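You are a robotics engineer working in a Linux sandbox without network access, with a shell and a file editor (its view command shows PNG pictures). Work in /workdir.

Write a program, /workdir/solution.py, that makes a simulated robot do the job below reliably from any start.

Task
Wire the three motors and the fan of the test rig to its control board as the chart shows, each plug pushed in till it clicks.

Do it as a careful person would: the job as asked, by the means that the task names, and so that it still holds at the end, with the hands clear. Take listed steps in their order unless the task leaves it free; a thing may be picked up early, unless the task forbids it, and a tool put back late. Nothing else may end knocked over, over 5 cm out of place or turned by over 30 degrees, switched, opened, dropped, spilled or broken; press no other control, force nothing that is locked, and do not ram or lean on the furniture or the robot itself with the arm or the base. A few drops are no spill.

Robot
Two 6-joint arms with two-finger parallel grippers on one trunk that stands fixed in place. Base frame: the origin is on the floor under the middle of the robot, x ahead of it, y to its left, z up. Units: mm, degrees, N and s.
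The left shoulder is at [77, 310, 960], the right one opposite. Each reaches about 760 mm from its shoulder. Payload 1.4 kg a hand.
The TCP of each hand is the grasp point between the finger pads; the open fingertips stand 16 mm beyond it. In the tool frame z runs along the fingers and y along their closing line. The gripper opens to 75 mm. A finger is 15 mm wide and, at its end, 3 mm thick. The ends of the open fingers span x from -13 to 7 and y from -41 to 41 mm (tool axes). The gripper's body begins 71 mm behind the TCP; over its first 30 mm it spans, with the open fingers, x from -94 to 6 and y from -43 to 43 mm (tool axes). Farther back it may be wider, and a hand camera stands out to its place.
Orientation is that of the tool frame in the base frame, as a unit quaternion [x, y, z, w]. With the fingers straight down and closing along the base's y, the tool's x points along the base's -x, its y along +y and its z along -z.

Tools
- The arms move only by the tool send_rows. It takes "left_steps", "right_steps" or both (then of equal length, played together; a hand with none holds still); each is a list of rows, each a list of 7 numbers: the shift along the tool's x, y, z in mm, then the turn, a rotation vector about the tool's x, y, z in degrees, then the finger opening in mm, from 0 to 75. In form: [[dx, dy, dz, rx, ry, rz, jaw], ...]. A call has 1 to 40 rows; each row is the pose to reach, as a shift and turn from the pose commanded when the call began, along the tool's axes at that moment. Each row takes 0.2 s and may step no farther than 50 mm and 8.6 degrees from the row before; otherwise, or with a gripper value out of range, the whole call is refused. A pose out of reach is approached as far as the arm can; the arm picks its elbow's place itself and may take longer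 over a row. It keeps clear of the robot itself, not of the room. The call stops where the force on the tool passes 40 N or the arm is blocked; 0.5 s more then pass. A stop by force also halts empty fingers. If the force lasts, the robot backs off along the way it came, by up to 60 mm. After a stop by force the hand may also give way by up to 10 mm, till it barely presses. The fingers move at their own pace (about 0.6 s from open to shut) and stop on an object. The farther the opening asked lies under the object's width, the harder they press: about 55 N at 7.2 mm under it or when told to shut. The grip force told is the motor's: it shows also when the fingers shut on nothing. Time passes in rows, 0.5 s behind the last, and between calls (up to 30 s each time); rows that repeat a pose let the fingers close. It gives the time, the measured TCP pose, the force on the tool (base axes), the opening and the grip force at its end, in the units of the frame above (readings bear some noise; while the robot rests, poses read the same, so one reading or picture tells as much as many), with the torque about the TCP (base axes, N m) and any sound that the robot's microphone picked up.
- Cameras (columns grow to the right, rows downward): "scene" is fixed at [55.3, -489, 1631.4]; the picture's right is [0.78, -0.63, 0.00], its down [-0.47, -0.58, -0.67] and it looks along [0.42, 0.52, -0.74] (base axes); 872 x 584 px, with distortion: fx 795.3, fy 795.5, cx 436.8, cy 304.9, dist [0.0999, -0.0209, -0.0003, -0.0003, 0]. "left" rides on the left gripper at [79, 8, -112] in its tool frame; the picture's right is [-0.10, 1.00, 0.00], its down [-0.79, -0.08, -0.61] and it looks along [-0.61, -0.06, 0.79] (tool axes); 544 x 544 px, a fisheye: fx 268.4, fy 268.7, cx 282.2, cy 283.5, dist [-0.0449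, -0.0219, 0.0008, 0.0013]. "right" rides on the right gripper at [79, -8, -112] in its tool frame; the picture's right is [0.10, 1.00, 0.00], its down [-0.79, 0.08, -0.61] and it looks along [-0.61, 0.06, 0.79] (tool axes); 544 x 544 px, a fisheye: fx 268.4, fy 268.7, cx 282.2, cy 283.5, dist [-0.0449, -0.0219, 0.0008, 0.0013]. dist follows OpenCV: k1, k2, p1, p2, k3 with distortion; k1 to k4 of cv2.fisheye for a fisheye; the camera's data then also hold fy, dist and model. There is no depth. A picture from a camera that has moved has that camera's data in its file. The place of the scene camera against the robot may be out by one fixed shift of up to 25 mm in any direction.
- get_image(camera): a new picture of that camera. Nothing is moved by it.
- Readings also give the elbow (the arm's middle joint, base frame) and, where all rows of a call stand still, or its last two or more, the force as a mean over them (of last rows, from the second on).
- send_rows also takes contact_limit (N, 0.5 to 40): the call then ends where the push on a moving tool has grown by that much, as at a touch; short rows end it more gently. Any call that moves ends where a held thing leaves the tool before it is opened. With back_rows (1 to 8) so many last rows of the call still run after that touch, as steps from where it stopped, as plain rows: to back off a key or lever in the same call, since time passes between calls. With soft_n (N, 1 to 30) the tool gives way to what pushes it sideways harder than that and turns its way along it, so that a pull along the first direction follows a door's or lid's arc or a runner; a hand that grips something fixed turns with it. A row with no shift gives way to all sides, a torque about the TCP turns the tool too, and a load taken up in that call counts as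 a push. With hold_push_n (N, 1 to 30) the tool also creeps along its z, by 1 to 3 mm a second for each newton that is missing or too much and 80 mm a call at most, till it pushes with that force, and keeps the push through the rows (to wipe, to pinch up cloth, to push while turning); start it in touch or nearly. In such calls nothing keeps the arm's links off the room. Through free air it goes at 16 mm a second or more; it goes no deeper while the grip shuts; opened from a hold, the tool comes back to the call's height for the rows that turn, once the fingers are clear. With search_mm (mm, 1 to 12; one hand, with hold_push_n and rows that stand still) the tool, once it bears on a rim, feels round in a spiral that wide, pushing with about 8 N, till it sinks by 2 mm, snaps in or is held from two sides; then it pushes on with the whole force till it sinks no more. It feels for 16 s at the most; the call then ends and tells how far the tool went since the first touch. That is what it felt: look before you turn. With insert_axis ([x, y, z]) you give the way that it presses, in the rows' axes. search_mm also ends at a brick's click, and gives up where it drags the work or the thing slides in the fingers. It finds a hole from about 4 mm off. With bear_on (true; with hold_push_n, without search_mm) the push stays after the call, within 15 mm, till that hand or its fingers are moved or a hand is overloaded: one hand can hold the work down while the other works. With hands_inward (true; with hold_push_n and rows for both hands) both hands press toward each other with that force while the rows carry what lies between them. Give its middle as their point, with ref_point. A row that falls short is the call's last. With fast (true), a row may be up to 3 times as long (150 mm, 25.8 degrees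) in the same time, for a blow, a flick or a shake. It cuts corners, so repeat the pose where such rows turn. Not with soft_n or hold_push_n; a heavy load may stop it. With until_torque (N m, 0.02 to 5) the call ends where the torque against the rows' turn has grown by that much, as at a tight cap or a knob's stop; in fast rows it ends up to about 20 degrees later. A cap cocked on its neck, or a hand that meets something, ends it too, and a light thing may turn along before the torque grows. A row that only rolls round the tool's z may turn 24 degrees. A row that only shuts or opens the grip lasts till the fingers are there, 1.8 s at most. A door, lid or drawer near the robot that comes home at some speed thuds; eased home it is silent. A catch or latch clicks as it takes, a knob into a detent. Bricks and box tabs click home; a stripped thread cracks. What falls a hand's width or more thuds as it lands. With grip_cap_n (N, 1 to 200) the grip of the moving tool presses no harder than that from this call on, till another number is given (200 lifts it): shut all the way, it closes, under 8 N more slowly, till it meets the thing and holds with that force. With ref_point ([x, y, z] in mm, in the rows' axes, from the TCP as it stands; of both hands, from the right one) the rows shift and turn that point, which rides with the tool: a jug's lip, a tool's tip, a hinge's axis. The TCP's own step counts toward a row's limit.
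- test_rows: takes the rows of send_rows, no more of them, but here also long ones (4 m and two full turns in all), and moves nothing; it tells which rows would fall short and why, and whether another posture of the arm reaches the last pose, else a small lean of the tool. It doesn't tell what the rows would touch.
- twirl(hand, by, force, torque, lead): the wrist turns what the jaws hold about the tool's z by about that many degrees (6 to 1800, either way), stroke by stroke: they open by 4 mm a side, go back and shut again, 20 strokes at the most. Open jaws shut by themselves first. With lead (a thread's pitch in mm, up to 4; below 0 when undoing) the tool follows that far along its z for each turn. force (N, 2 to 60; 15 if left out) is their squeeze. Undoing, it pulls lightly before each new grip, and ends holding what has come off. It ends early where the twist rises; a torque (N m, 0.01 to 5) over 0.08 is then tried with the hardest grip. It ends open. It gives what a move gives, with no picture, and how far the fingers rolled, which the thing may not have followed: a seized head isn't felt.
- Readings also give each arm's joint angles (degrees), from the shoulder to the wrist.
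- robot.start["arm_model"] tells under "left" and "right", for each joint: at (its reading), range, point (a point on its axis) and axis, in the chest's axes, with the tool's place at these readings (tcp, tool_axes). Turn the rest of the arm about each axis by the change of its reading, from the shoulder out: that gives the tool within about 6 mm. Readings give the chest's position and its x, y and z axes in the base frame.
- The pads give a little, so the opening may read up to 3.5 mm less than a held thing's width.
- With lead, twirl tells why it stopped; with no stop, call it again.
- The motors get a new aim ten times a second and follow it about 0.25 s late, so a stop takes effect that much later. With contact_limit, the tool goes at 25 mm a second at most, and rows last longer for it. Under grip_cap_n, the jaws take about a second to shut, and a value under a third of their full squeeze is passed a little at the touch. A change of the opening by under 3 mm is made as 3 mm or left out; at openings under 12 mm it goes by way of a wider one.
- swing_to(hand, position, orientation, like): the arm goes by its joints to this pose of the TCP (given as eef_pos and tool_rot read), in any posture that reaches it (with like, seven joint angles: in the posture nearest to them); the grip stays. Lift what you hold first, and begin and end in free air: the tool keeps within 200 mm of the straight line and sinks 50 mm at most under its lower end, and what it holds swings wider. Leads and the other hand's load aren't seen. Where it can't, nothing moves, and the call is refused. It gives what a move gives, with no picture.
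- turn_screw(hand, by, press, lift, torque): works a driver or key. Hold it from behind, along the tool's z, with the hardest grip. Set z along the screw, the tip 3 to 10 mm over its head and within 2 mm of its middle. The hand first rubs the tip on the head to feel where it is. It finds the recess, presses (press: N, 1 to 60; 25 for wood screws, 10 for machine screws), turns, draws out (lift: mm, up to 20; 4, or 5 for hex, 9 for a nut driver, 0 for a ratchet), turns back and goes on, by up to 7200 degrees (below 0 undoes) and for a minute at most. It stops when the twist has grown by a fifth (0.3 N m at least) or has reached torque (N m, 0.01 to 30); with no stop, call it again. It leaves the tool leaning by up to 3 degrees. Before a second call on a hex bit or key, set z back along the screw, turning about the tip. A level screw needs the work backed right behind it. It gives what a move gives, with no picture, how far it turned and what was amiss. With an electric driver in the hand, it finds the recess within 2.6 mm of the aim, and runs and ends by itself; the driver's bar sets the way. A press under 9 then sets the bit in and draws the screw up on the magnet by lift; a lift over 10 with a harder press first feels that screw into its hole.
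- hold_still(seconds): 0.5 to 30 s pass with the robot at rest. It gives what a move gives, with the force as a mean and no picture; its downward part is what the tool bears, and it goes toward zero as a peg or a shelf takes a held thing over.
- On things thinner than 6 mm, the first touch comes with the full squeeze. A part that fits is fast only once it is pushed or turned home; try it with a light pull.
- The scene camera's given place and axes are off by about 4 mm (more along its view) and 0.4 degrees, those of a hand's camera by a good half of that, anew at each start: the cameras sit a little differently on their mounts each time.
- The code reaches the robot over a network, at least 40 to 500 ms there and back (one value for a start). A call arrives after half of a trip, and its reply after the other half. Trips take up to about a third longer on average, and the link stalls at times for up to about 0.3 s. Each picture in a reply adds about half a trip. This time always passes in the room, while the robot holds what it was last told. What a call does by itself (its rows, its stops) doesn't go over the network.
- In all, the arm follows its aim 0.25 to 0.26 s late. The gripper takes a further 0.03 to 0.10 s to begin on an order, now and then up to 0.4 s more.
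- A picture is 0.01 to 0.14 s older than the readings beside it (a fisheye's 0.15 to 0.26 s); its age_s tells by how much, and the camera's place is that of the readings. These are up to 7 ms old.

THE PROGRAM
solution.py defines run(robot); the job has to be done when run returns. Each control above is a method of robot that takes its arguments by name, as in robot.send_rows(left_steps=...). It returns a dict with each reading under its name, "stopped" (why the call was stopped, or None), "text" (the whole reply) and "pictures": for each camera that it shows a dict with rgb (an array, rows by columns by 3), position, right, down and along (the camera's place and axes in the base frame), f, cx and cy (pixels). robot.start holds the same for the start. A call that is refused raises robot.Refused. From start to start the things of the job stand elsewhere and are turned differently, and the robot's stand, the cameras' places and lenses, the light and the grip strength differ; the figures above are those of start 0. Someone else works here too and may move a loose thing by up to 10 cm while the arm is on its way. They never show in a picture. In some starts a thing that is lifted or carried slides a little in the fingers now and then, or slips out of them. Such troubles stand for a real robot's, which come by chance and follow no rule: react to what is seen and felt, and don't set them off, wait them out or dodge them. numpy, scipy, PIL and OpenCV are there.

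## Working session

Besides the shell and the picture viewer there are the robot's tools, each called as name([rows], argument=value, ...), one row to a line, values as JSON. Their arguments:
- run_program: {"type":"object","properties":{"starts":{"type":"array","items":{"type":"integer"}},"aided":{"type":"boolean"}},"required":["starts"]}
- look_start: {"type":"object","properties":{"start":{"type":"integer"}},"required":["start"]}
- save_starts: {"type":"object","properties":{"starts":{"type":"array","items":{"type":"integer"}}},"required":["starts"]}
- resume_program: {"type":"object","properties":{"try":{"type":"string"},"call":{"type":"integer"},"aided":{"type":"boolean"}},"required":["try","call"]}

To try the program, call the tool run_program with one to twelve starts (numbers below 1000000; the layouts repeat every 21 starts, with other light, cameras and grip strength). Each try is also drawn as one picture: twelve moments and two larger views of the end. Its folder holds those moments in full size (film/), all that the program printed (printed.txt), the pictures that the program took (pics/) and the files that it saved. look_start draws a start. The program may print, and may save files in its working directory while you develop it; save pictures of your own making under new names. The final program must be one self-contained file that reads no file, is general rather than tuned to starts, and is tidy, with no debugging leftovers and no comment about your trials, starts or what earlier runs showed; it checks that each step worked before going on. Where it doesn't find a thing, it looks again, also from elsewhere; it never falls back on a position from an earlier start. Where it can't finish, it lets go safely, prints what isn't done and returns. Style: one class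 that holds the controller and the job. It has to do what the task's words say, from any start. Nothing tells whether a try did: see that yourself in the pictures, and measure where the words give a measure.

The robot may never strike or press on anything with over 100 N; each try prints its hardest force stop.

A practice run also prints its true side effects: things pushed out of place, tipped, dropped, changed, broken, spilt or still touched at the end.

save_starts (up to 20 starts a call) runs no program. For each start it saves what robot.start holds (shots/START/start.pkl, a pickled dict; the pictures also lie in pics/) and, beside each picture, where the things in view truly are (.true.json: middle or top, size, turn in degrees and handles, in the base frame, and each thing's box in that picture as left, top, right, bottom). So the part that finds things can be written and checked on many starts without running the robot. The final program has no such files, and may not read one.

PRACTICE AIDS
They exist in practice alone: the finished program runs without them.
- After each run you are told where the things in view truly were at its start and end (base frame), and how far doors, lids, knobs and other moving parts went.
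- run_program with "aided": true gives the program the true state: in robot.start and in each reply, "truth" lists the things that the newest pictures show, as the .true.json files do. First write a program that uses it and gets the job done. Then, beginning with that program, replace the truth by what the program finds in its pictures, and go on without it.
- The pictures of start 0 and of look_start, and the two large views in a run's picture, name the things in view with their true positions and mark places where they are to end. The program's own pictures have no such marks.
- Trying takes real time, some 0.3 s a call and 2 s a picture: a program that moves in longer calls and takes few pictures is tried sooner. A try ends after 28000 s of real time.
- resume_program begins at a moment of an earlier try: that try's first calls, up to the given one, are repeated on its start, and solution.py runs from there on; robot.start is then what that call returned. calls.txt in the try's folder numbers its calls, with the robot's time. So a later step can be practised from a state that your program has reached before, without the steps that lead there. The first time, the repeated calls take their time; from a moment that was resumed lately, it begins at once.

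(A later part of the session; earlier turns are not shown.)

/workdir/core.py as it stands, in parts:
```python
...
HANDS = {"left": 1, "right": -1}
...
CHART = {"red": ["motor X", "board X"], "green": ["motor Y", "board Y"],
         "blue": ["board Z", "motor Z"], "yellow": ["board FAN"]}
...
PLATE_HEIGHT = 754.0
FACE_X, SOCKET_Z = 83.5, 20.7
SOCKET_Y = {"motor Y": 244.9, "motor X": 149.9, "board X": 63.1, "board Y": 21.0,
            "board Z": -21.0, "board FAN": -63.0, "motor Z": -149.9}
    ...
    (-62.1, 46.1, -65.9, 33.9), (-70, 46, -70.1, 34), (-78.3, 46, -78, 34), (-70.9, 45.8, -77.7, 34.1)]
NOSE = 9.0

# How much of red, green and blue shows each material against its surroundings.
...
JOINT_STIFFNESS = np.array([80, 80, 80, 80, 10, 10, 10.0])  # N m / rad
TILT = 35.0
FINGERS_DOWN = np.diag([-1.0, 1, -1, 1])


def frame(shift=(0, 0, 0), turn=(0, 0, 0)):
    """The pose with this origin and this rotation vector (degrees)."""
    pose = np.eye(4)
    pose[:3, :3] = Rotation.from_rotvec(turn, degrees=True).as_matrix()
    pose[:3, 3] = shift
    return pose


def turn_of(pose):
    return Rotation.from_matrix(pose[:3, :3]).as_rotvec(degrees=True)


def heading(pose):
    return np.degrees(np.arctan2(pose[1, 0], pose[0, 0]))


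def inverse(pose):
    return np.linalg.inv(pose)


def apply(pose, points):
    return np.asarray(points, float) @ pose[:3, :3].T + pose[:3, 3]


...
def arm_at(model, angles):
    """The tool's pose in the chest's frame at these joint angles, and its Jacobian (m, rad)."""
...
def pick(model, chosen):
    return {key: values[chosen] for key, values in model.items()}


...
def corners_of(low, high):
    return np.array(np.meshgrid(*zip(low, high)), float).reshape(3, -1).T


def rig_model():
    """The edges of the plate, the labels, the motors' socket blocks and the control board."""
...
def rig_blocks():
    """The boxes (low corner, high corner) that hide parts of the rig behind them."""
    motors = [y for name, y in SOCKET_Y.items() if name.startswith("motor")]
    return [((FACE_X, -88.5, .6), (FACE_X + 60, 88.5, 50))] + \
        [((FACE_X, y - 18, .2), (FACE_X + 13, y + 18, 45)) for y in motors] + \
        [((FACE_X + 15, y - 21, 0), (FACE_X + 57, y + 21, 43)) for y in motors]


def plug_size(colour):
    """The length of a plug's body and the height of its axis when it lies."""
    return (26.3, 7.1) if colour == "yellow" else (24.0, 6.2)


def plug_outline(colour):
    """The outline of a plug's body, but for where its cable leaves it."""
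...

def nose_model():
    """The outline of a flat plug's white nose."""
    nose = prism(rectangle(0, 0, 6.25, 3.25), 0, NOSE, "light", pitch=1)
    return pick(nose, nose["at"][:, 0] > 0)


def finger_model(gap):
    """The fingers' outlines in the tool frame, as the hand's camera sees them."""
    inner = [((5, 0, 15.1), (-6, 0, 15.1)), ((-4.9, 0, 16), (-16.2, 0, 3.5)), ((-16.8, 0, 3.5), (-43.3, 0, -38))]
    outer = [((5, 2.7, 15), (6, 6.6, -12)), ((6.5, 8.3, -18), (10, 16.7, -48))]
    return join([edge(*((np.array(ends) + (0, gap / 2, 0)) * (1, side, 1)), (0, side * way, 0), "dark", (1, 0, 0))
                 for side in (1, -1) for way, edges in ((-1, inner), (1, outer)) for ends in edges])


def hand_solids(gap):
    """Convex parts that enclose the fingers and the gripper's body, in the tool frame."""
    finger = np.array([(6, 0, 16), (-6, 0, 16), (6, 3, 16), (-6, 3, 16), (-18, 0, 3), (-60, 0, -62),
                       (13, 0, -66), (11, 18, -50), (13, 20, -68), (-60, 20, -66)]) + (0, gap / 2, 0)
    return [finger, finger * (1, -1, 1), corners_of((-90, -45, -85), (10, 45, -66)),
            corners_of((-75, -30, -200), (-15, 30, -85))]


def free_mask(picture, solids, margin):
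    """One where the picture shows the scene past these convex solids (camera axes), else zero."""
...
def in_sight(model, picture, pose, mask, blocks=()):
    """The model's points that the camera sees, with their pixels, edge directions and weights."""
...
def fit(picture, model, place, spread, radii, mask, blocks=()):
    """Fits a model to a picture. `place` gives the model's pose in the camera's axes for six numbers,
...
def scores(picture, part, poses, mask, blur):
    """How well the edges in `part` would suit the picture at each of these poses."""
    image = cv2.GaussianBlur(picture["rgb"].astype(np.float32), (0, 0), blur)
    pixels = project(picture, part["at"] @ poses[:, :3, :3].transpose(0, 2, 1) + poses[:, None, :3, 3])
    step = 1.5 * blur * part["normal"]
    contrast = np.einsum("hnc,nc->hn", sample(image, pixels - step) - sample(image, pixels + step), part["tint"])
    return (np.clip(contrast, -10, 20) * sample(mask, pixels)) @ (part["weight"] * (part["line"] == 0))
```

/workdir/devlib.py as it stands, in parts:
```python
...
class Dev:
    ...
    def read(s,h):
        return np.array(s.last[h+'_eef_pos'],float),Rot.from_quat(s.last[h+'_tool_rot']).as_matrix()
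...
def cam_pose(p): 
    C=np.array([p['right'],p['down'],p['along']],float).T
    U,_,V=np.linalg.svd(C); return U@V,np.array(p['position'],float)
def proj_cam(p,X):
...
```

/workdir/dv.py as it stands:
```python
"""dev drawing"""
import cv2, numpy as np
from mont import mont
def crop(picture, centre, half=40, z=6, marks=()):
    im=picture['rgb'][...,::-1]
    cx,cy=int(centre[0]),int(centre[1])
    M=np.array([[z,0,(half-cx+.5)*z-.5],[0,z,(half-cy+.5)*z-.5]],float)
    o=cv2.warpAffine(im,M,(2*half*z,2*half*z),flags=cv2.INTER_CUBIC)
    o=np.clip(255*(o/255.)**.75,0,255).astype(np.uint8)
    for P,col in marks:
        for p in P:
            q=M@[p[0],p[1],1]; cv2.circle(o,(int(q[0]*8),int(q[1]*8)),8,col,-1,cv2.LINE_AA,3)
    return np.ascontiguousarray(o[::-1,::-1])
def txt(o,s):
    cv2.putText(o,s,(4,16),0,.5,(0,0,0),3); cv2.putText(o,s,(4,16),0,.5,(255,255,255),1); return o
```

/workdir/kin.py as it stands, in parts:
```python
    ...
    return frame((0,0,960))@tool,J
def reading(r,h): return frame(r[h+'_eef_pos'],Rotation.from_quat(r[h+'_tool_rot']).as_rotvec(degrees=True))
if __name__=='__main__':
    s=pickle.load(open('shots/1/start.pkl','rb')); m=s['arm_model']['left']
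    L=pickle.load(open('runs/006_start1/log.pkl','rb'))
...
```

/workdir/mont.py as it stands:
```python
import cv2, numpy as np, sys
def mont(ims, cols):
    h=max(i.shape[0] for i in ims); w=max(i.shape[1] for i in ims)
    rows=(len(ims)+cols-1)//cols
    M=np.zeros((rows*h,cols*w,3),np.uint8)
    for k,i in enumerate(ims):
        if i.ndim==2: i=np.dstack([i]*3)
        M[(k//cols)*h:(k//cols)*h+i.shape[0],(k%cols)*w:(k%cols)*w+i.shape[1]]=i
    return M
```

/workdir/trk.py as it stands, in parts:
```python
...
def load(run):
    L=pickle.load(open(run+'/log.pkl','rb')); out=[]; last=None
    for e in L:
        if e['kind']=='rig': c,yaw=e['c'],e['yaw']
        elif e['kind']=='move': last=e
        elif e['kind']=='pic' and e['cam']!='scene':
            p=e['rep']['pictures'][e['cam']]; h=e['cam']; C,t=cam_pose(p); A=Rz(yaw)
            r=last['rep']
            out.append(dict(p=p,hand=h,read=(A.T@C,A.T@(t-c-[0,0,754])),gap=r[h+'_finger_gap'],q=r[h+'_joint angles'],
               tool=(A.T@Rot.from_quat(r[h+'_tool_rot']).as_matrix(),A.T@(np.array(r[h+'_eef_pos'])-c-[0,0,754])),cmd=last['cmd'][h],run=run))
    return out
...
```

View /workdir/view/a.png

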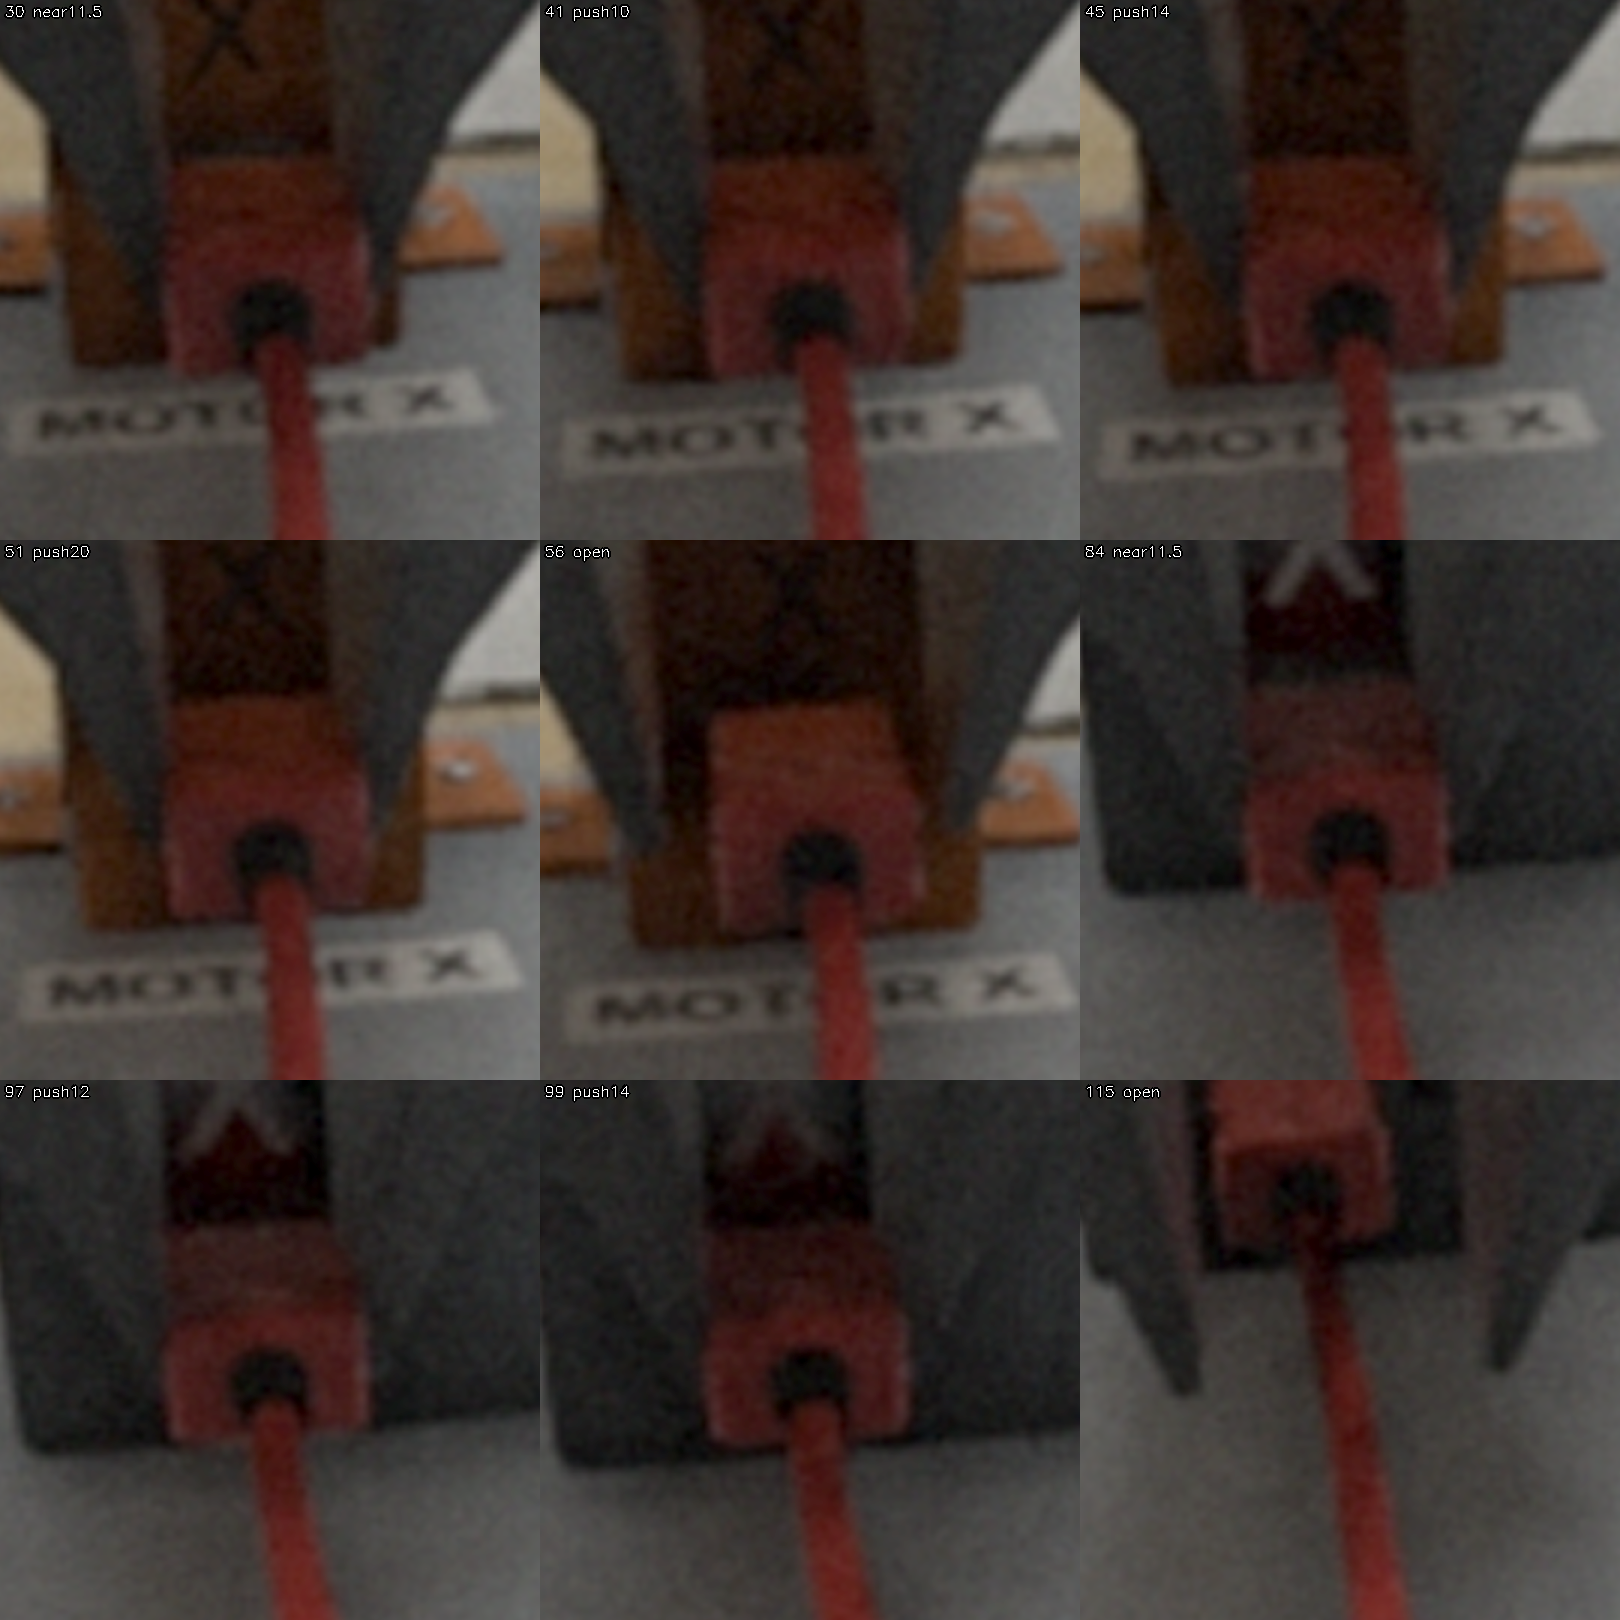

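View /workdir/runs/007_start1/film.png

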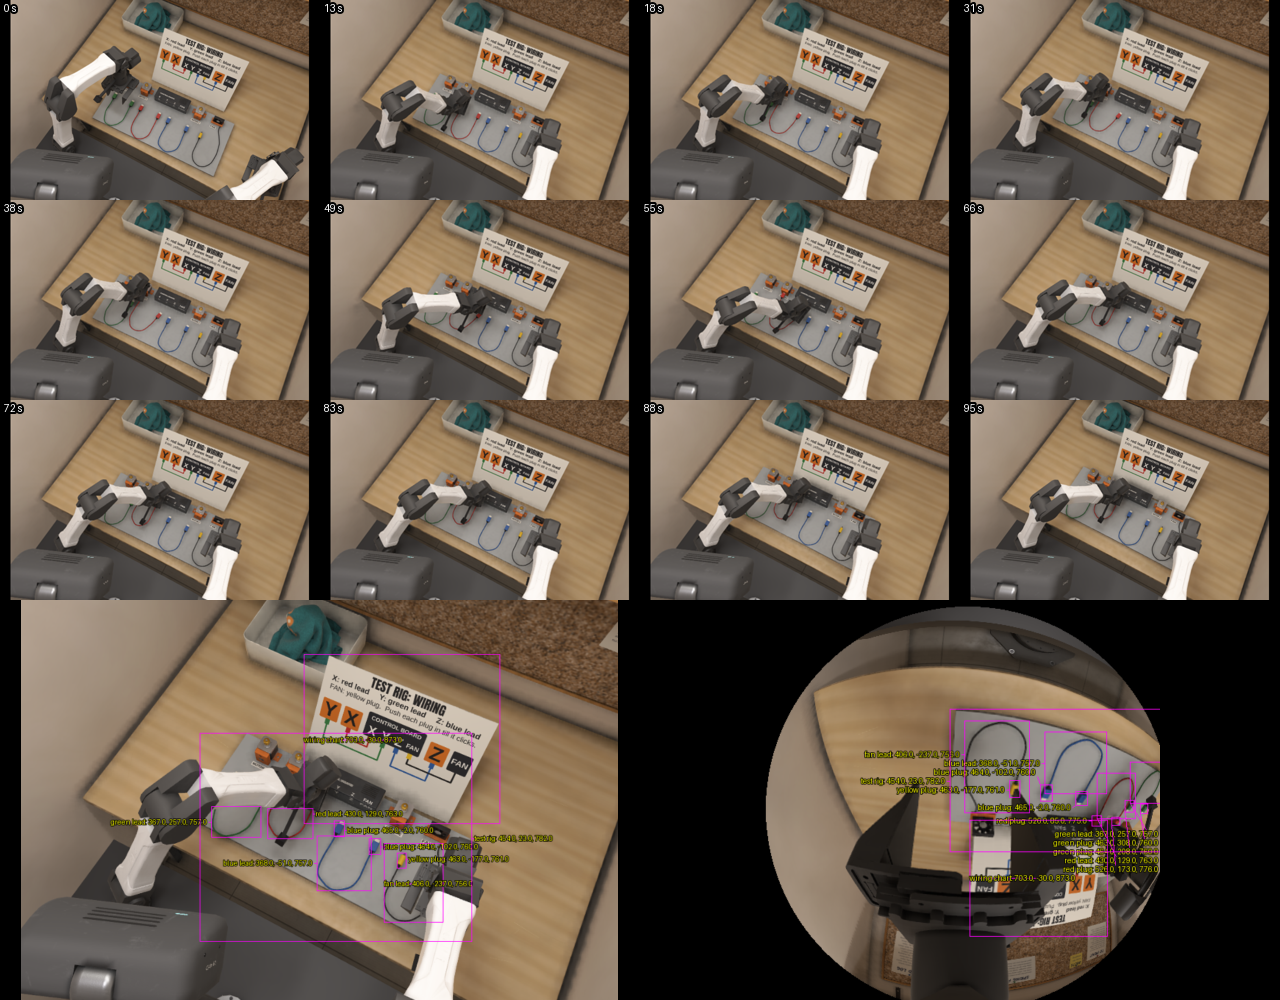

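```bash
cd /workdir && cat > an1.py <<'E'
import pickle,sys
exec(open('core.py').read())
from dv import *
np.set_printoptions(suppress=True,linewidth=200,precision=1)
def six(p): return np.r_[p[:3, 3], turn_of(p)]
ims=[]
for run,items in (('007',[(41,'motor X',-7),(45,'motor X',-6),(51,'motor X',-5),(54,'motor X',-3.3),(56,'motor X',-3.3),(58,'motor X',-3.3),(60,'motor X',-3.3),(62,'motor X',-3.3),(84,'motor X',-3.3),(93,'board X',-8),(99,'board X',-3.3),(115,'board X',-3.3),(117,'board X',-3.3),(117,'motor X',-3.3)]),('006',[(79,'board X',-10),(96,'board X',-8.5),(98,'board X',-8.5)])):
  L={e['n']:e for e in pickle.load(open(f'runs/{run}_start1/log.pkl','rb'))}
  for n,s,d in items:
    v=L[n]['view']; p=v['picture']; S=frame((FACE_X+d,SOCKET_Y[s],SOCKET_Z)); B=frame((-12,0,0)); M=plug_outline('red')
    st,sh,cov=fit(p,M,lambda x:v['seen']@S@B@frame(x[:3],x[3:])@inverse(B),(1,2,2,4,4,4),(6,4,3,2,2),free_mask(p,[],2))
    P=S@B@frame(st[:3],st[3:])@inverse(B)
    print(run,n,s,st,'%.2f'%sh,np.sqrt(np.diag(cov)),'cam',inverse(v['seen'])[:3,3])
    part=in_sight(M,p,v['seen']@P,free_mask(p,[],2))
    if n in(56,58,62,99,115,117,96,98): ims.append(txt(crop(p,part['pixel'].mean(0),45,6,[(part['pixel'],(255,255,255)),(in_sight(rig_model(),p,v['seen'],v['mask'],rig_blocks())['pixel'],(0,255,255))]),f'{run} {n}'))
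cv2.imwrite('view/a.png',mont(ims,3))
E
python an1.py
```

```text
007 41 motor X [-0.1  0.9  0.8  2.3 -1.7 -0.8] 0.90 [1.  0.2 0.5 2.  1.5 1.1] cam [-73.5 162.8  78.6]
007 45 motor X [-0.2  0.7  0.7  1.5 -3.  -0.2] 0.78 [1.  0.2 0.4 1.9 1.3 1.1] cam [-73.1 161.4  78. ]
007 51 motor X [-0.2  0.6  0.6  1.2 -3.2  0.1] 0.77 [1.  0.2 0.4 1.9 1.3 1.1] cam [-72.3 161.2  77.8]
007 54 motor X [-0.1  0.6  1.   1.7 -1.   0.5] 0.83 [1.  0.2 0.6 2.  2.6 1. ] cam [-71.2 160.   75.1]
007 56 motor X [-0.1  0.9  1.   0.8 -1.2  0.8] 0.78 [1.  0.2 0.6 2.1 2.8 1. ] cam [-70.6 160.4  74.6]
007 58 motor X [-0.3  0.4  0.5  1.7 -3.2  1.1] 0.95 [0.9 0.2 0.7 2.  2.2 1.1] cam [-81.3 161.2 124.7]
007 60 motor X [-0.1  0.8  0.6  0.2 -0.7 -0.3] 0.86 [0.9 0.6 0.8 3.5 2.8 2.5] cam [-123.2   42.9  156.4]
007 62 motor X [-0.2  0.8  0.6  1.2 -2.1 -0.8] 0.90 [0.9 0.7 0.6 3.  2.5 2.7] cam [-125.9   35.9  106. ]
007 84 motor X [-0.4  0.7  0.5  1.  -2.2 -1.5] 0.83 [0.9 0.6 0.5 2.3 1.7 2. ] cam [-76.4  66.3  84.6]
007 93 board X [-0.  -0.4  2.2  0.3 -0.7  0.7] 0.81 [0.9 0.3 0.5 2.1 1.4 1.7] cam [-72.9  66.5  85.1]
007 99 board X [-0.1 -0.4  1.6  0.5 -1.1  1.3] 0.80 [0.9 0.3 0.5 2.1 1.4 1.8] cam [-69.2  65.9  82.5]
007 115 board X [-0.2 -1.   0.8  0.4 -2.7  2.2] 0.68 [1.  0.3 0.6 2.5 2.8 1.7] cam [-98.7  58.3  75.4]
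007 117 board X [-0.1 -0.9  0.9 -0.3 -2.2  1.7] 0.67 [1.  0.3 0.7 2.9 3.1 1.7] cam [-109.7   59.   123.8]
007 117 motor X [-0.2  1.2  0.6  0.8 -1.2 -0.9] 0.88 [0.9 0.6 0.6 3.1 2.4 2.4] cam [-109.7   59.   123.8]
006 79 board X [-0.1 -0.7  1.3  2.4 -2.3 -0.3] 0.81 [1.  0.2 0.5 1.9 1.3 1. ] cam [-76.7  71.4  81.7]
006 96 board X [-0.5  0.5 -0.   3.2 -3.8 -0.2] 0.82 [0.9 0.2 0.6 2.  1.8 0.9] cam [-68.5  75.7  95.9]
006 98 board X [-0.3  0.4  0.4  3.1 -1.5 -0.2] 0.90 [0.9 0.2 0.8 2.3 3.1 1.2] cam [-80.7  77.6 144.9]
```

View /workdir/view/a.png

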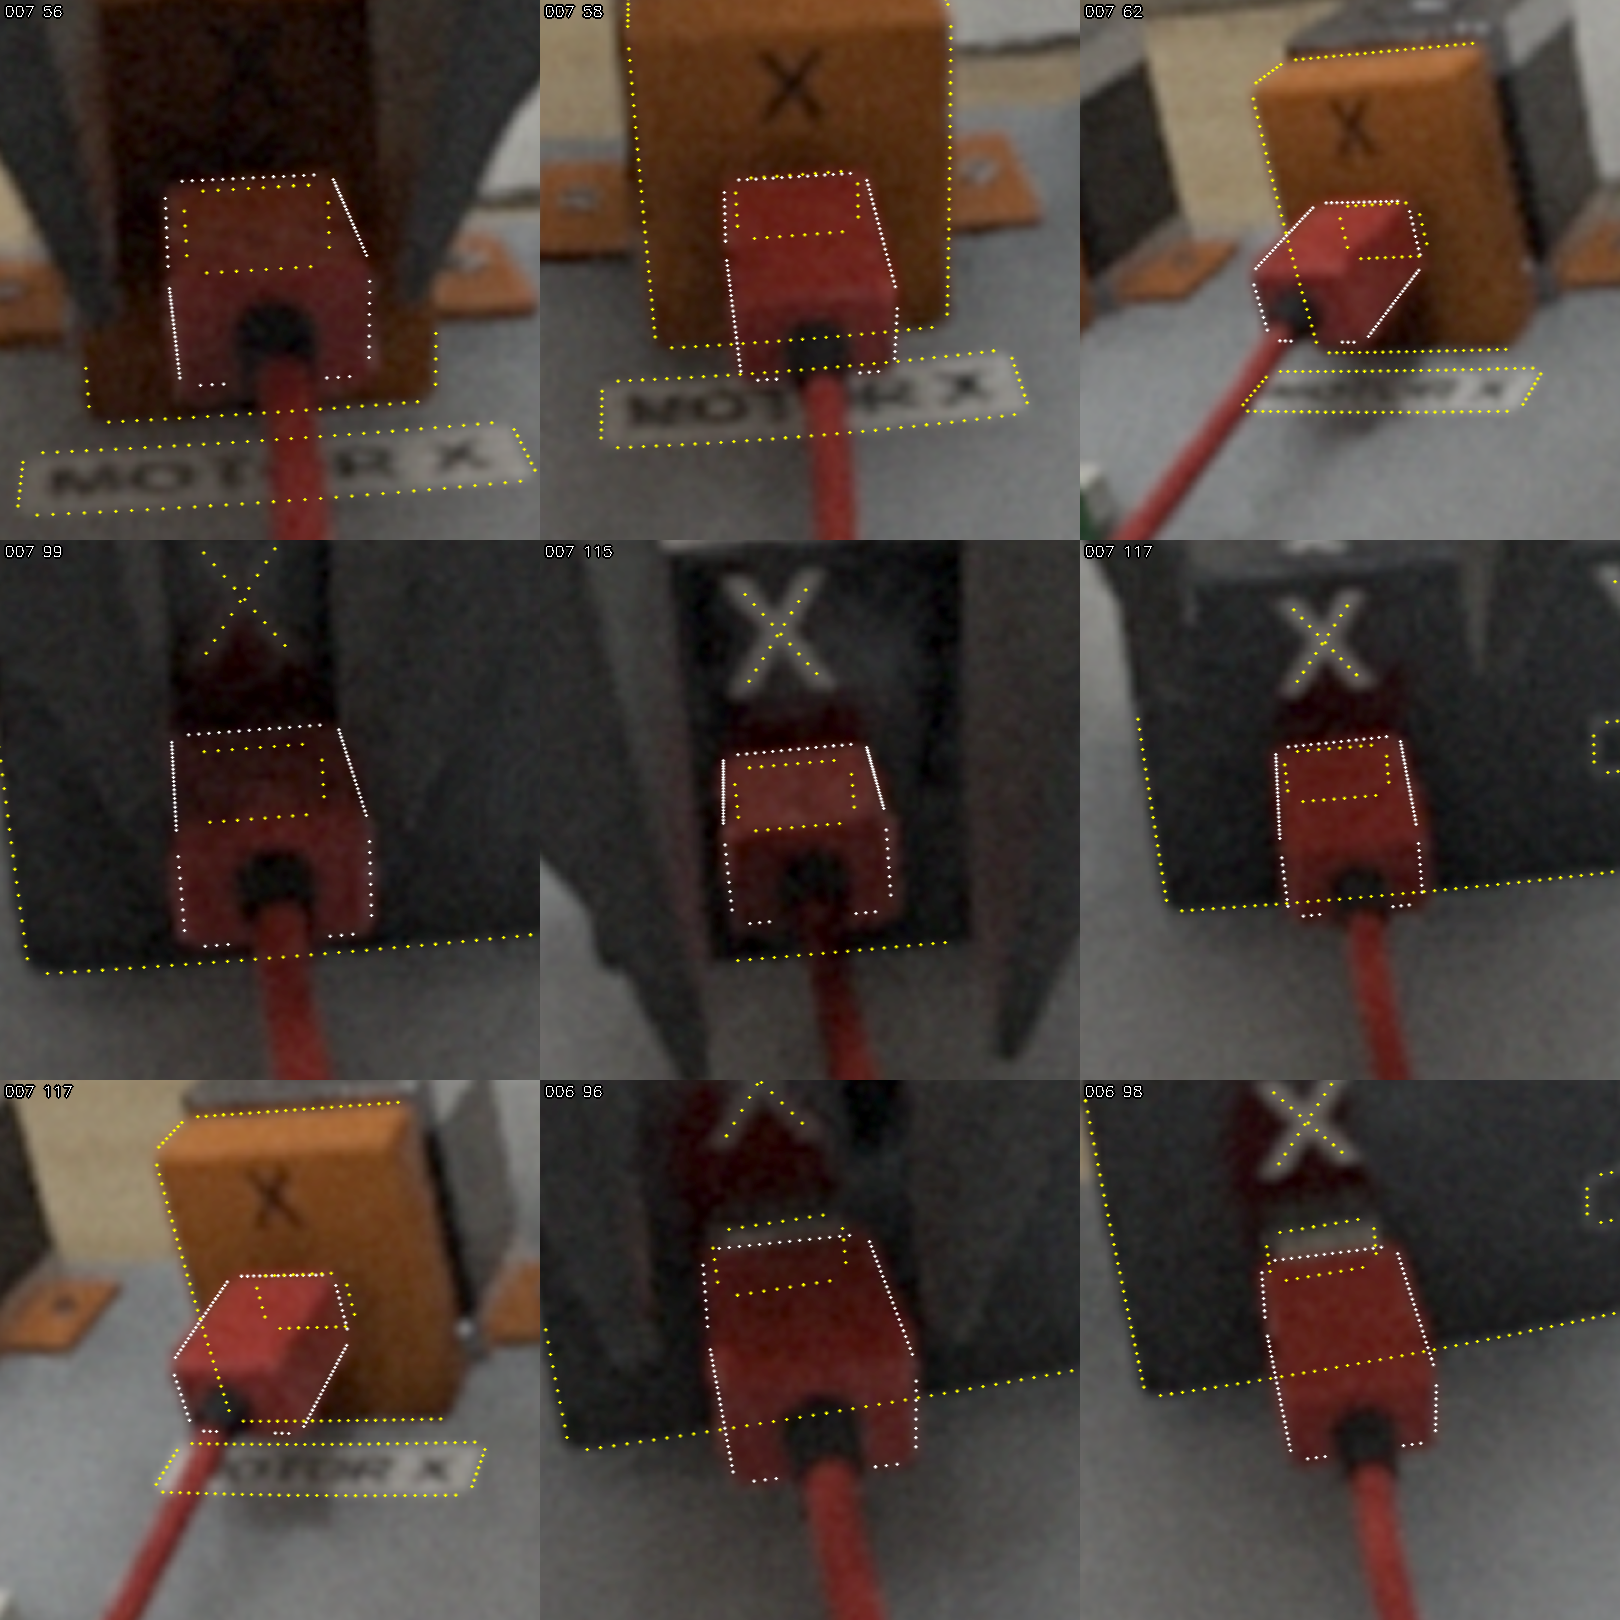

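```bash
cd /workdir && cat > solution.py <<'E'
import numpy as np
from scipy.spatial.transform import Rotation as R
np.set_printoptions(suppress=True,precision=1,linewidth=200)
def run(robot):
    r=robot.start
    def show(r,t):
        print(t,r['time_s'],r['left_eef_pos'],np.array(r['left_joint angles']),r['left_contact_force'],r['left_ft_torque'],r.get('heard'),r['stopped'],'|',r['text'].split('chest axes')[1].split('\n')[1:])
    r=robot.send_rows(left_steps=[[0,0,0,0,0,0,0]]); show(r,'still')
    for f in (6,10,14,18):
        try:
            r=robot.send_rows(left_steps=[[0,0,0,0,0,0,0]]*10,hold_push_n=f,insert_axis=[-.819,0,.574]); show(r,f)
        except robot.Refused as e:
            print('refused',e)
            r=robot.send_rows(left_steps=[[0,0,0,0,0,0,0]]*10,hold_push_n=16,insert_axis=[-.819,0,.574],search_mm=2); show(r,f); break
        if r.get('heard'): break
    r=robot.send_rows(left_steps=[[0,0,0,0,0,0,0]]); show(r,'still')
    p=robot.get_image(camera='left'); print({k:v for k,v in p.items() if k!='pictures'})
E
```

```text
(no output)
```

resume_program(try="007_start1", call=29)

```text
start 1: the program ran to its end; ended at 36 s after 7 calls; force stops 0; side effects: red motor lead a is still touched; picture: runs/008_start1/film.png
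truly, at the start (base frame, mm): green lead middle [329.0, 246.0, 757.0]; green plug middle [424.0, 298.0, 760.0], turned -88.0 degrees; green plug middle [427.0, 198.0, 760.0], turned -88.0 degrees; red lead middle [333.0, 90.0, 757.0]; red plug middle [428.0, 143.0, 760.0], turned -88.0 degrees; red plug middle [431.0, 43.0, 760.0], turned -88.0 degrees; blue lead middle [337.0, -64.0, 757.0]; blue plug middle [433.0, -12.0, 760.0], turned -88.0 degrees; blue plug middle [435.0, -112.0, 760.0], turned -88.0 degrees; fan lead middle [381.0, -248.0, 756.0]; yellow plug middle [437.0, -187.0, 761.0], turned -89.0 degrees; test rig middle [419.0, 13.0, 782.0], turned -88.0 degrees
truly, at the end (base frame, mm): green lead middle [329.0, 246.0, 757.0]; green plug middle [424.0, 298.0, 760.0], turned -88.0 degrees; green plug middle [427.0, 198.0, 760.0], turned -89.0 degrees; red lead middle [366.0, 126.0, 767.0]; red plug middle [483.0, 165.0, 779.0], turned -92.0 degrees; red plug middle [433.0, 42.0, 760.0], turned -105.0 degrees; blue lead middle [337.0, -64.0, 757.0]; blue plug middle [433.0, -12.0, 760.0], turned -88.0 degrees; blue plug middle [435.0, -112.0, 760.0], turned -89.0 degrees; fan lead middle [381.0, -248.0, 756.0]; yellow plug middle [437.0, -187.0, 761.0], turned -89.0 degrees; test rig middle [419.0, 13.0, 782.0], turned -88.0 degrees; wiring chart middle [703.0, -30.0, 873.0], turned -89.0 degrees
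still 24.2 [466.2, 156.8, 800.2] [ 21.   26.4   0.  124.5 -10.5  99.6  21.2] [-0.2, 0.3, 1.4] [-0.02, -0.01, 0.01] None None | []
6 26.8 [469.7, 158.4, 799.7] [ 20.3  27.5   0.  120.9  -5.4  98.6  20.5] [-5.2, 0.8, 4.8] [-0.01, -0.08, -0.04] None None | []
10 29.4 [472.3, 159.7, 800.0] [ 19.7  28.7   0.  117.2  -0.2  97.6  19.7] [-8.4, 0.5, 5.4] [0.0, -0.04, 0.01] None None | []
14 32.1 [475.7, 160.3, 799.6] [ 19.1  30.8   0.  112.1   6.3  96.3  19. ] [-13.7, 2.0, 12.1] [-0.05, -0.11, 0.04] None None | []
18 34.7 [478.1, 160.7, 799.0] [ 18.5  33.    0.  107.   12.7  95.1  18.9] [-16.7, 1.0, 14.1] [-0.13, -0.38, 0.19] None None | []
still 35.5 [478.1, 160.7, 799.0] [ 18.5  33.    0.  107.   12.7  95.1  18.9] [-15.5, 1.9, 13.9] [-0.09, -0.28, 0.11] None None | []
{'stopped': None, 'text': 'taken', 'taken': ''}
```

```bash
cd /workdir && cp job.py job_old.py && python - <<'E'
c=open('core.py').read()
c=c.replace(c[c.index('def nose_model'):c.index('def finger_model')],'')
c=c.replace('''NOSE = 9.0
''','''NOSE = 9.5  # how far a plug's nose stands out of its body
SEATED = -3.3  # where the body of a plug that has clicked in ends, from the socket's face
''')
c=c.replace('''TILT = 35.0
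FINGERS_DOWN = np.diag([-1.0, 1, -1, 1])
''','''FINGERS_DOWN = np.diag([-1.0, 1, -1, 1])
''')
c=c.replace('''def plug_size(colour):''','''def socket_at(name, depth=0.0):
    """The pose of a plug that is in line with this socket, with its body so far from the socket's face."""
    return frame((FACE_X + depth, SOCKET_Y[name], SOCKET_Z))


def grip_on(plug, colour, above=0.0):
    """The hand's pose that takes a plug by its sides. It leans, so that it keeps clear of the sockets."""
    return frame((0, 0, above)) @ plug @ frame((-20, 0, 18 - plug_size(colour)[1]), (0, -35, 0)) @ FINGERS_DOWN


def plug_size(colour):''')
open('core.py','w').write(c)
E
cat > job.py <<'E'


class Wiring:
    """The controller of both arms and the job that they do."""

    def __init__(self, robot):
        self.robot = robot
        self.reply = robot.start
        self.model = rig_model()
        self.rig = frame((420, 0, PLATE_HEIGHT))
        self.aim = {hand: self.reading(hand) for hand in HANDS}
        self.jaw = {hand: self.gap(hand) for hand in HANDS}
        self.mount = {hand: inverse(self.aim[hand]) @ self.camera(robot.start["pictures"][hand]) for hand in HANDS}
        self.offset = {hand: np.zeros(3) for hand in HANDS}
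        self.twist = {hand: np.eye(4) for hand in HANDS}
        self.sightings = {hand: [] for hand in HANDS}
        self.working = None
        self.held = None
        self.clicked = False
        self.plugged = []

    # Readings and moves

    def reading(self, hand):
        """The hand's pose in the base frame, as its motors tell it."""
        turn = Rotation.from_quat(self.reply[hand + "_tool_rot"]).as_rotvec(degrees=True)
        return frame(self.reply[hand + "_eef_pos"], turn)

    def gap(self, hand):
        return self.reply[hand + "_finger_gap"]

    def pose(self, hand):
        """The hand's true pose in the rig's frame: its reading, put right by the last look."""
        return frame(self.offset[hand]) @ inverse(self.rig) @ self.reading(hand) @ self.twist[hand]

    def as_read(self, hand, pose):
        """What the motors would tell at this true pose in the rig's frame."""
        return self.rig @ frame(-self.offset[hand]) @ pose @ inverse(self.twist[hand])

    def follow(self, hand, path, **options):
        """Commands these poses in the base frame, a row for each. Tells whether nothing stopped the hand."""
        ways = [inverse(self.aim[hand]) @ pose for pose in path]
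        rows = [[*map(float, way[:3, 3]), *map(float, turn_of(way)), float(self.jaw[hand])] for way in ways]
        self.reply = self.robot.send_rows(**{hand + "_steps": rows}, **options)
        self.aim[hand] = self.reading(hand) if self.reply["stopped"] else path[-1]
        self.clicked |= any(sound in str(self.reply.get("heard")) for sound in ("snap", "click"))
        return not self.reply["stopped"]

    def send(self, hand, goal, pace=30, rest=1, **options):
        """Commands a straight way to a pose in the base frame, at `pace` mm a row, and rests there."""
        start = self.aim[hand]
        way = inverse(start) @ goal
        count = int(np.ceil(max(np.linalg.norm(way[:3, 3]) / pace, np.linalg.norm(turn_of(way)) / 6, 1e-6)))
        parts = np.linspace(0, 1, min(count, 40 - rest) + 1)[1:]
        path = [start @ frame(part * way[:3, 3], part * turn_of(way)) for part in parts]
        return self.follow(hand, path + [goal] * rest, **options)

    def move(self, hand, goal, **options):
        """Commands a true pose in the rig's frame."""
        return self.send(hand, self.as_read(hand, goal), **options)

    def nudge(self, hand, goal, **options):
        """Like move, but it also makes up for how far the hand rests from its command."""
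        wanted, now = self.as_read(hand, goal), self.reading(hand)
        aim = wanted @ inverse(now) @ self.aim[hand]
        aim[:3, 3] = self.aim[hand][:3, 3] + wanted[:3, 3] - now[:3, 3]
        return self.send(hand, aim, **options)

    def set_jaw(self, hand, opening):
        self.jaw[hand] = opening
        self.send(hand, self.aim[hand], rest=2)

    def strain(self, hand, angles, point, force):
        """How far a command must lie beyond the tool (tool axes) for the soft joints to give this force there."""
        model = self.robot.start["arm_model"][hand]
        tool, jacobian = arm_at(model, angles)
        torques = jacobian.T @ np.r_[tool[:3, :3] @ force, tool[:3, :3] @ np.cross(point, force) / 1000]
        return inverse(tool) @ arm_at(model, angles + np.degrees(torques / JOINT_STIFFNESS))[0]

    def rise(self, hand, height):
        """Takes the hand up to this height over the plate, if it is lower."""
        pose = self.pose(hand)
        if pose[2, 3] < height - 10:
            self.move(hand, frame((0, 0, height - pose[2, 3])) @ pose, rest=0)

    def park(self, hand):
        self.jaw[hand] = 75
        self.send(hand, frame((300, HANDS[hand] * 280, 960), (0, -10, 0)) @ FINGERS_DOWN)

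    def choose_hand(self, y):
        """The hand for work at this place along the rig. The other one gets out of its way."""
        side = apply(self.rig, (60, y, 0))[1]
        hand = self.working if self.working and abs(side) < 15 else "left" if side > 0 else "right"
        if self.working not in (None, hand):
            self.rise(self.working, 130)
            self.park(self.working)
        self.working = hand
        return hand

    # Seeing the rig

    @staticmethod
    def camera(picture):
        axes = np.array([picture["right"], picture["down"], picture["along"]], float).T
        return frame(picture["position"], Rotation.from_matrix(axes).as_rotvec(degrees=True))

    def picture(self, hand):
        return self.robot.get_image(camera=hand)["pictures"][hand]

    def calibrate(self, hand, picture):
        """Finds by the fingers' outlines where the camera sits on the hand."""
        mount = self.mount[hand]
        state, share, _ = fit(picture, finger_model(self.gap(hand)), lambda x: inverse(mount @ frame(x[:3], x[3:])),
                              (1.5, 1.5, 2.5, .15, .15, .15), (10, 6, 4, 2, 2), free_mask(picture, [], 2))
        if share > .5:
            self.mount[hand] = mount @ frame(state[:3], state[3:])
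        return share > .5

    def hand_parts(self, hand):
        """The convex parts of the hand and what it holds, in its camera's axes."""
        solids = hand_solids(self.gap(hand))
        if self.held is not None:
            solids.append(apply(self.held, corners_of((-32, -9, -7), (NOSE, 9, 7))))
        return [apply(inverse(self.mount[hand]), solid) for solid in solids]

    def seated_boxes(self):
        return [apply(socket_at(name), [(-32, -10, -8), (1, 10, 8)]) for name in self.plugged]

    def match_rig(self, hand, picture, mask, guess, spread, radii):
        """Fits the hand's true pose from a guess. Gives the pose and the share of edges that match."""
        state, share, _ = fit(picture, self.model, lambda x: inverse(guess @ frame(x[:3], x[3:]) @ self.mount[hand]),
                              np.repeat(spread, 3), radii, mask, rig_blocks() + self.seated_boxes())
        return guess @ frame(state[:3], state[3:]), share

    def turned_to_rig(self, hand, picture, mask, guess):
        """The guess, with the camera turned so that the rig's edges suit the picture best."""
        seen = inverse(guess @ self.mount[hand])
        part = pick(in_sight(self.model, picture, seen, mask, rig_blocks()), slice(None, None, 3))
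        turns = np.mgrid[-9:10, -9:10, -6:7:2].reshape(3, -1).T
        poses = np.tile(np.eye(4), (len(turns), 1, 1))
        poses[:, :3, :3] = Rotation.from_rotvec(turns, degrees=True).as_matrix()
        poses = poses @ seen
        return inverse(self.mount[hand] @ poses[scores(picture, part, poses, mask, 2).argmax()])

    def shifted_to_rig(self, hand, picture, mask):
        """Guesses of the hand's pose for the likeliest places of the rig on the table."""
        guesses = []
        shifts = np.mgrid[-200:201:10, -400:401:10, 0:1].reshape(3, -1).T
        for yaw in range(-24, 25, 6):
            rig = frame((420, self.reading(hand)[1, 3] / 2, PLATE_HEIGHT), (0, 0, yaw))
            seen = inverse(self.reading(hand) @ self.mount[hand]) @ rig
            part = pick(in_sight(self.model, picture, seen, np.ones_like(mask)), slice(None, None, 4))
            poses = np.tile(seen, (len(shifts), 1, 1))
            poses[:, :3, 3] += shifts @ seen[:3, :3].T
            score = scores(picture, part, poses, mask, 4)
            guesses.append((score.max(), inverse(self.mount[hand] @ poses[score.argmax()])))
        return [guess for _, guess in sorted(guesses, key=lambda pair: -pair[0])[:3]]

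    def look(self, hand, picture=None):
        """Takes a picture and finds the hand's true pose in it. Gives the view, or None."""
        picture = picture or self.picture(hand)
        mask = free_mask(picture, self.hand_parts(hand), 4)
        guess, known = self.pose(hand), any(self.sightings.values())
        pose, share = guess, 0
        if self.sightings[hand]:
            pose, share = self.match_rig(hand, picture, mask, guess, (4, 2), (8, 5, 3, 2, 2))
        for wide in ([False] if known else []) + [True]:
            if share < .7:
                for start in self.shifted_to_rig(hand, picture, mask) if wide else [guess]:
                    start = self.turned_to_rig(hand, picture, mask, start)
                    trial = self.match_rig(hand, picture, mask, start, (25, 6), (12, 12, 8, 8, 5, 3, 2, 2))
                    pose, share = max((pose, share), trial, key=lambda pair: pair[1])
        self.share = share  #DEV
        if share < .55:
            return None
        self.note_sighting(hand, pose)
        seen = inverse(pose @ self.mount[hand])
        hidden = self.hand_parts(hand) + [apply(seen, corners_of(*box)) for box in self.seated_boxes()]
        return dict(picture=picture, mask=free_mask(picture, hidden, 2), seen=seen)

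    def note_sighting(self, hand, pose):
        """Renews the rig's place in the base frame and what the hand's readings are off by."""
        reading = self.reading(hand)
        if self.sightings[hand] and np.linalg.norm((pose - self.pose(hand))[:3, 3]) > 25:
            self.sightings = {name: [] for name in HANDS}
        self.sightings[hand].append((reading, pose))
        pairs = [pair for pairs in self.sightings.values() for pair in pairs]
        read, true = (np.array([complex(*pair[k][:2, 3]) for pair in pairs]) for k in (0, 1))
        by_axes = np.mean([np.exp(1j * np.radians(heading(a @ inverse(b)))) for a, b in pairs])
        turn = np.mean((read - read.mean()) * (true - true.mean()).conj()) + 20 ** 2 * by_axes
        middle = read.mean() - true.mean() * turn / abs(turn)
        self.rig = frame((middle.real, middle.imag, PLATE_HEIGHT), (0, 0, np.angle(turn, deg=True)))
        for name in HANDS:
            if self.sightings[name]:
                reading, pose = self.sightings[name][-1]
                reading = inverse(self.rig) @ reading
                self.offset[name] = (pose - reading)[:3, 3]
                self.twist[name] = frame(turn=turn_of(inverse(reading) @ pose))

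    # Seeing the plugs

E
python - <<'E'
j=open('/workdir/job_old.py').read()
s=j[j.index('    def lying_plugs'):j.index('    def strain') if j.index('    def strain')>j.index('    def lying_plugs') else None]
s=s.replace("                self.shares.append(round(share, 2))\n","")
s+='''
    def match_held(self, hand, colour, picture):
        """Renews the held plug's pose in the hand. Tells whether the picture shows it there."""
        held, body = self.held, frame((-12, 0, 0))
        state, share, _ = fit(picture, plug_outline(colour),
                              lambda x: inverse(self.mount[hand]) @ held @ body @ frame(x[:3], x[3:]) @ inverse(body),
                              (1, 2, 2, 1, 1.5, 1), (6, 4, 3, 2, 2), free_mask(picture, [], 2))
        self.hshare, self.hstate = share, state  #DEV
        return held @ body @ frame(state[:3], state[3:]) @ inverse(body), share

    # The job

    def find_plug(self, colour, socket):
        """Looks over the plate till it shows this lead's loose plugs. Gives the one for this socket."""
        open_sockets = [name for name in CHART[colour] if name not in self.plugged]
        middle = np.mean([SOCKET_Y[name] for name in open_sockets])
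        for y in (middle, middle + 110, middle - 110):
            hand = self.choose_hand(y)
            self.rise(hand, 90)
            self.jaw[hand] = 75
            self.move(hand, frame((0, y, 150), (0, -25, 0)) @ FINGERS_DOWN)
            view = self.look(hand)
            plugs = self.lying_plugs(view, colour) if view else []
            if len(plugs) == len(open_sockets):
                return plugs[open_sockets.index(socket)]
        return None

    def pick_up(self, hand, colour, plug):
        self.rise(hand, 90)
        self.jaw[hand] = 30
        for above in (70, 35, 14, 5, 0):
            (self.move if above == 70 else self.nudge)(hand, grip_on(plug, colour, above))
            view = self.look(hand)
            plugs = self.lying_plugs(view, colour) if view else []
            if plugs:
                plug = min(plugs, key=lambda other: np.linalg.norm((other - plug)[:3, 3]))
            self.note('down', above, len(plugs), 'plug', six(plug)[[0, 1, 5]], 'err', six(inverse(plug) @ self.pose(hand) @ inverse(grip_on(np.eye(4), colour, above))))  #DEV
        self.set_jaw(hand, 0)
        self.look(hand)
        lying = inverse(self.pose(hand)) @ plug
        self.held = frame(lying[:3, 3] * (1, 0, 1), turn_of(inverse(grip_on(np.eye(4), colour))))
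        self.note('shut', self.gap(hand), self.reply[hand + '_grip_force'], six(grip_on(np.eye(4), colour) @ self.held))  #DEV
        return self.gap(hand) > 10

    def insert(self, hand, colour, socket):
        taken = self.held
        self.move(hand, frame((0, 0, 38)) @ self.pose(hand), rest=0)
        self.move(hand, frame((0, 0, 22)) @ socket_at(socket, -42) @ inverse(self.held))
        for depth in (None, -36, -29, -23, -18, -13.5, -6):
            if depth:
                self.nudge(hand, socket_at(socket, depth) @ inverse(self.held), pace=30 if depth < -10 else 2)
            view = self.look(hand)
            self.held = taken
            self.held, share = self.match_held(hand, colour, view["picture"])
            self.note('near', depth, six(inverse(socket_at(socket, -NOSE)) @ self.pose(hand) @ self.held), 'held', self.hstate, '%.2f' % share, self.reply[hand + '_contact_force'])  #DEV
        angles, base = np.array(self.reply[hand + "_joint angles"]), self.aim[hand]
        force, self.clicked = 0, False

        def pushing(newtons):
            return base @ self.strain(hand, angles, self.held[:3, 3], self.held[:3, 0] * newtons)

        while force < 19 and not self.clicked:
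            if not self.follow(hand, [pushing(force + more) for more in (.7, 1.4, 2)]):
                break
            force += 2
            self.look(hand)  #DEV
            self.note('push', force, six(inverse(socket_at(socket)) @ self.pose(hand) @ self.held), self.reply[hand + '_contact_force'], self.reply.get('heard'))  #DEV
        if not self.reply["stopped"]:
            self.follow(hand, [pushing(newtons) for newtons in range(force - 2, -1, -2)])
        self.send(hand, self.reading(hand))
        self.look(hand)  #DEV
        self.note('RESULT', socket, hand, force, self.clicked, six(inverse(socket_at(socket)) @ self.pose(hand) @ self.held), self.reply[hand + '_contact_force'])  #DEV
        return self.clicked

    def let_go(self, hand):
        self.set_jaw(hand, 26)
        self.held = None
        self.move(hand, frame((-10, 0, 50)) @ self.pose(hand))

    def run(self):
        for hand in HANDS:
            self.park(hand)
        for hand in HANDS:
            picture = self.picture(hand)
            self.calibrate(hand, picture)
            self.look(hand, picture)
        for colour, sockets in CHART.items():
            for socket in sockets:
                self.colour = colour  #DEV
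                plug = self.find_plug(colour, socket)
                if plug is None:
                    print('no plug', socket)
                    continue
                hand = self.choose_hand((plug[1, 3] + SOCKET_Y[socket]) / 2)
                if self.pick_up(hand, colour, plug):
                    self.insert(hand, colour, socket)
                self.plugged.append(socket)
                self.let_go(hand)
        self.rise(self.working, 130)
        self.park(self.working)


def run(robot):
    Wiring(robot).run()
'''
open('/workdir/job.py','a').write(s)
E
cat > dev.py <<'E'


# ---- development wrapper ----
import pickle as _pk, sys as _sys
np.set_printoptions(suppress=True, linewidth=200, precision=1)
def six(p): return np.r_[p[:3, 3], turn_of(p)]
class Spy:
    def __init__(s, robot):
        s.r = robot; s.start = robot.start; s.Refused = robot.Refused; s.n = 0; s.replies = []; s.out = open('trace.txt', 'w')
    def __getattr__(s, k):
        f = getattr(s.r, k)
        def g(*a, **kw):
            rep = f(*a, **kw); s.n += 1
            s.replies.append((s.n, k, kw, {a: b for a, b in rep.items() if a not in ('pictures', 'truth')}))
            if rep.get('stopped') or rep.get('heard'): print(s.n, '!!', k, rep.get('stopped'), rep.get('heard'), file=s.out)
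            if rep.get('stopped'): print(s.n, '!!', rep.get('stopped')[:90])
            return rep
        return g
class Dev(Wiring):
    LOG = []; colour = None; share = 0
    def look(s, hand, picture=None):
        picture = picture or s.picture(hand)
        v = Wiring.look(s, hand, picture)
        s.LOG.append(dict(n=s.robot.n, tag='', picture={k: x for k, x in picture.items() if k != 'rgb'}, seen=v and v['seen'], held=s.held, mount=s.mount[hand], gap=s.gap(hand), hand=hand, colour=s.colour, share=s.share, aim=s.aim[hand], plugged=list(s.plugged), guess=s.pose(hand)))
        if v is None: s.note('LOST rig')
        return v
    def note(s, *a):
        print(s.robot.n, '%.2f' % s.share, *a, file=s.robot.out)
        if a[0][:4].isupper(): print(s.robot.n, *a)
def run(robot):
    robot = Spy(robot); w = Dev(robot)
    try: w.run()
    finally:
        robot.out.close(); _pk.dump(dict(log=w.LOG, replies=robot.replies), open('log.pkl', 'wb'))
E
cat core.py job.py dev.py > solution.py; python -c "import solution"
```

```text
(no output)
```

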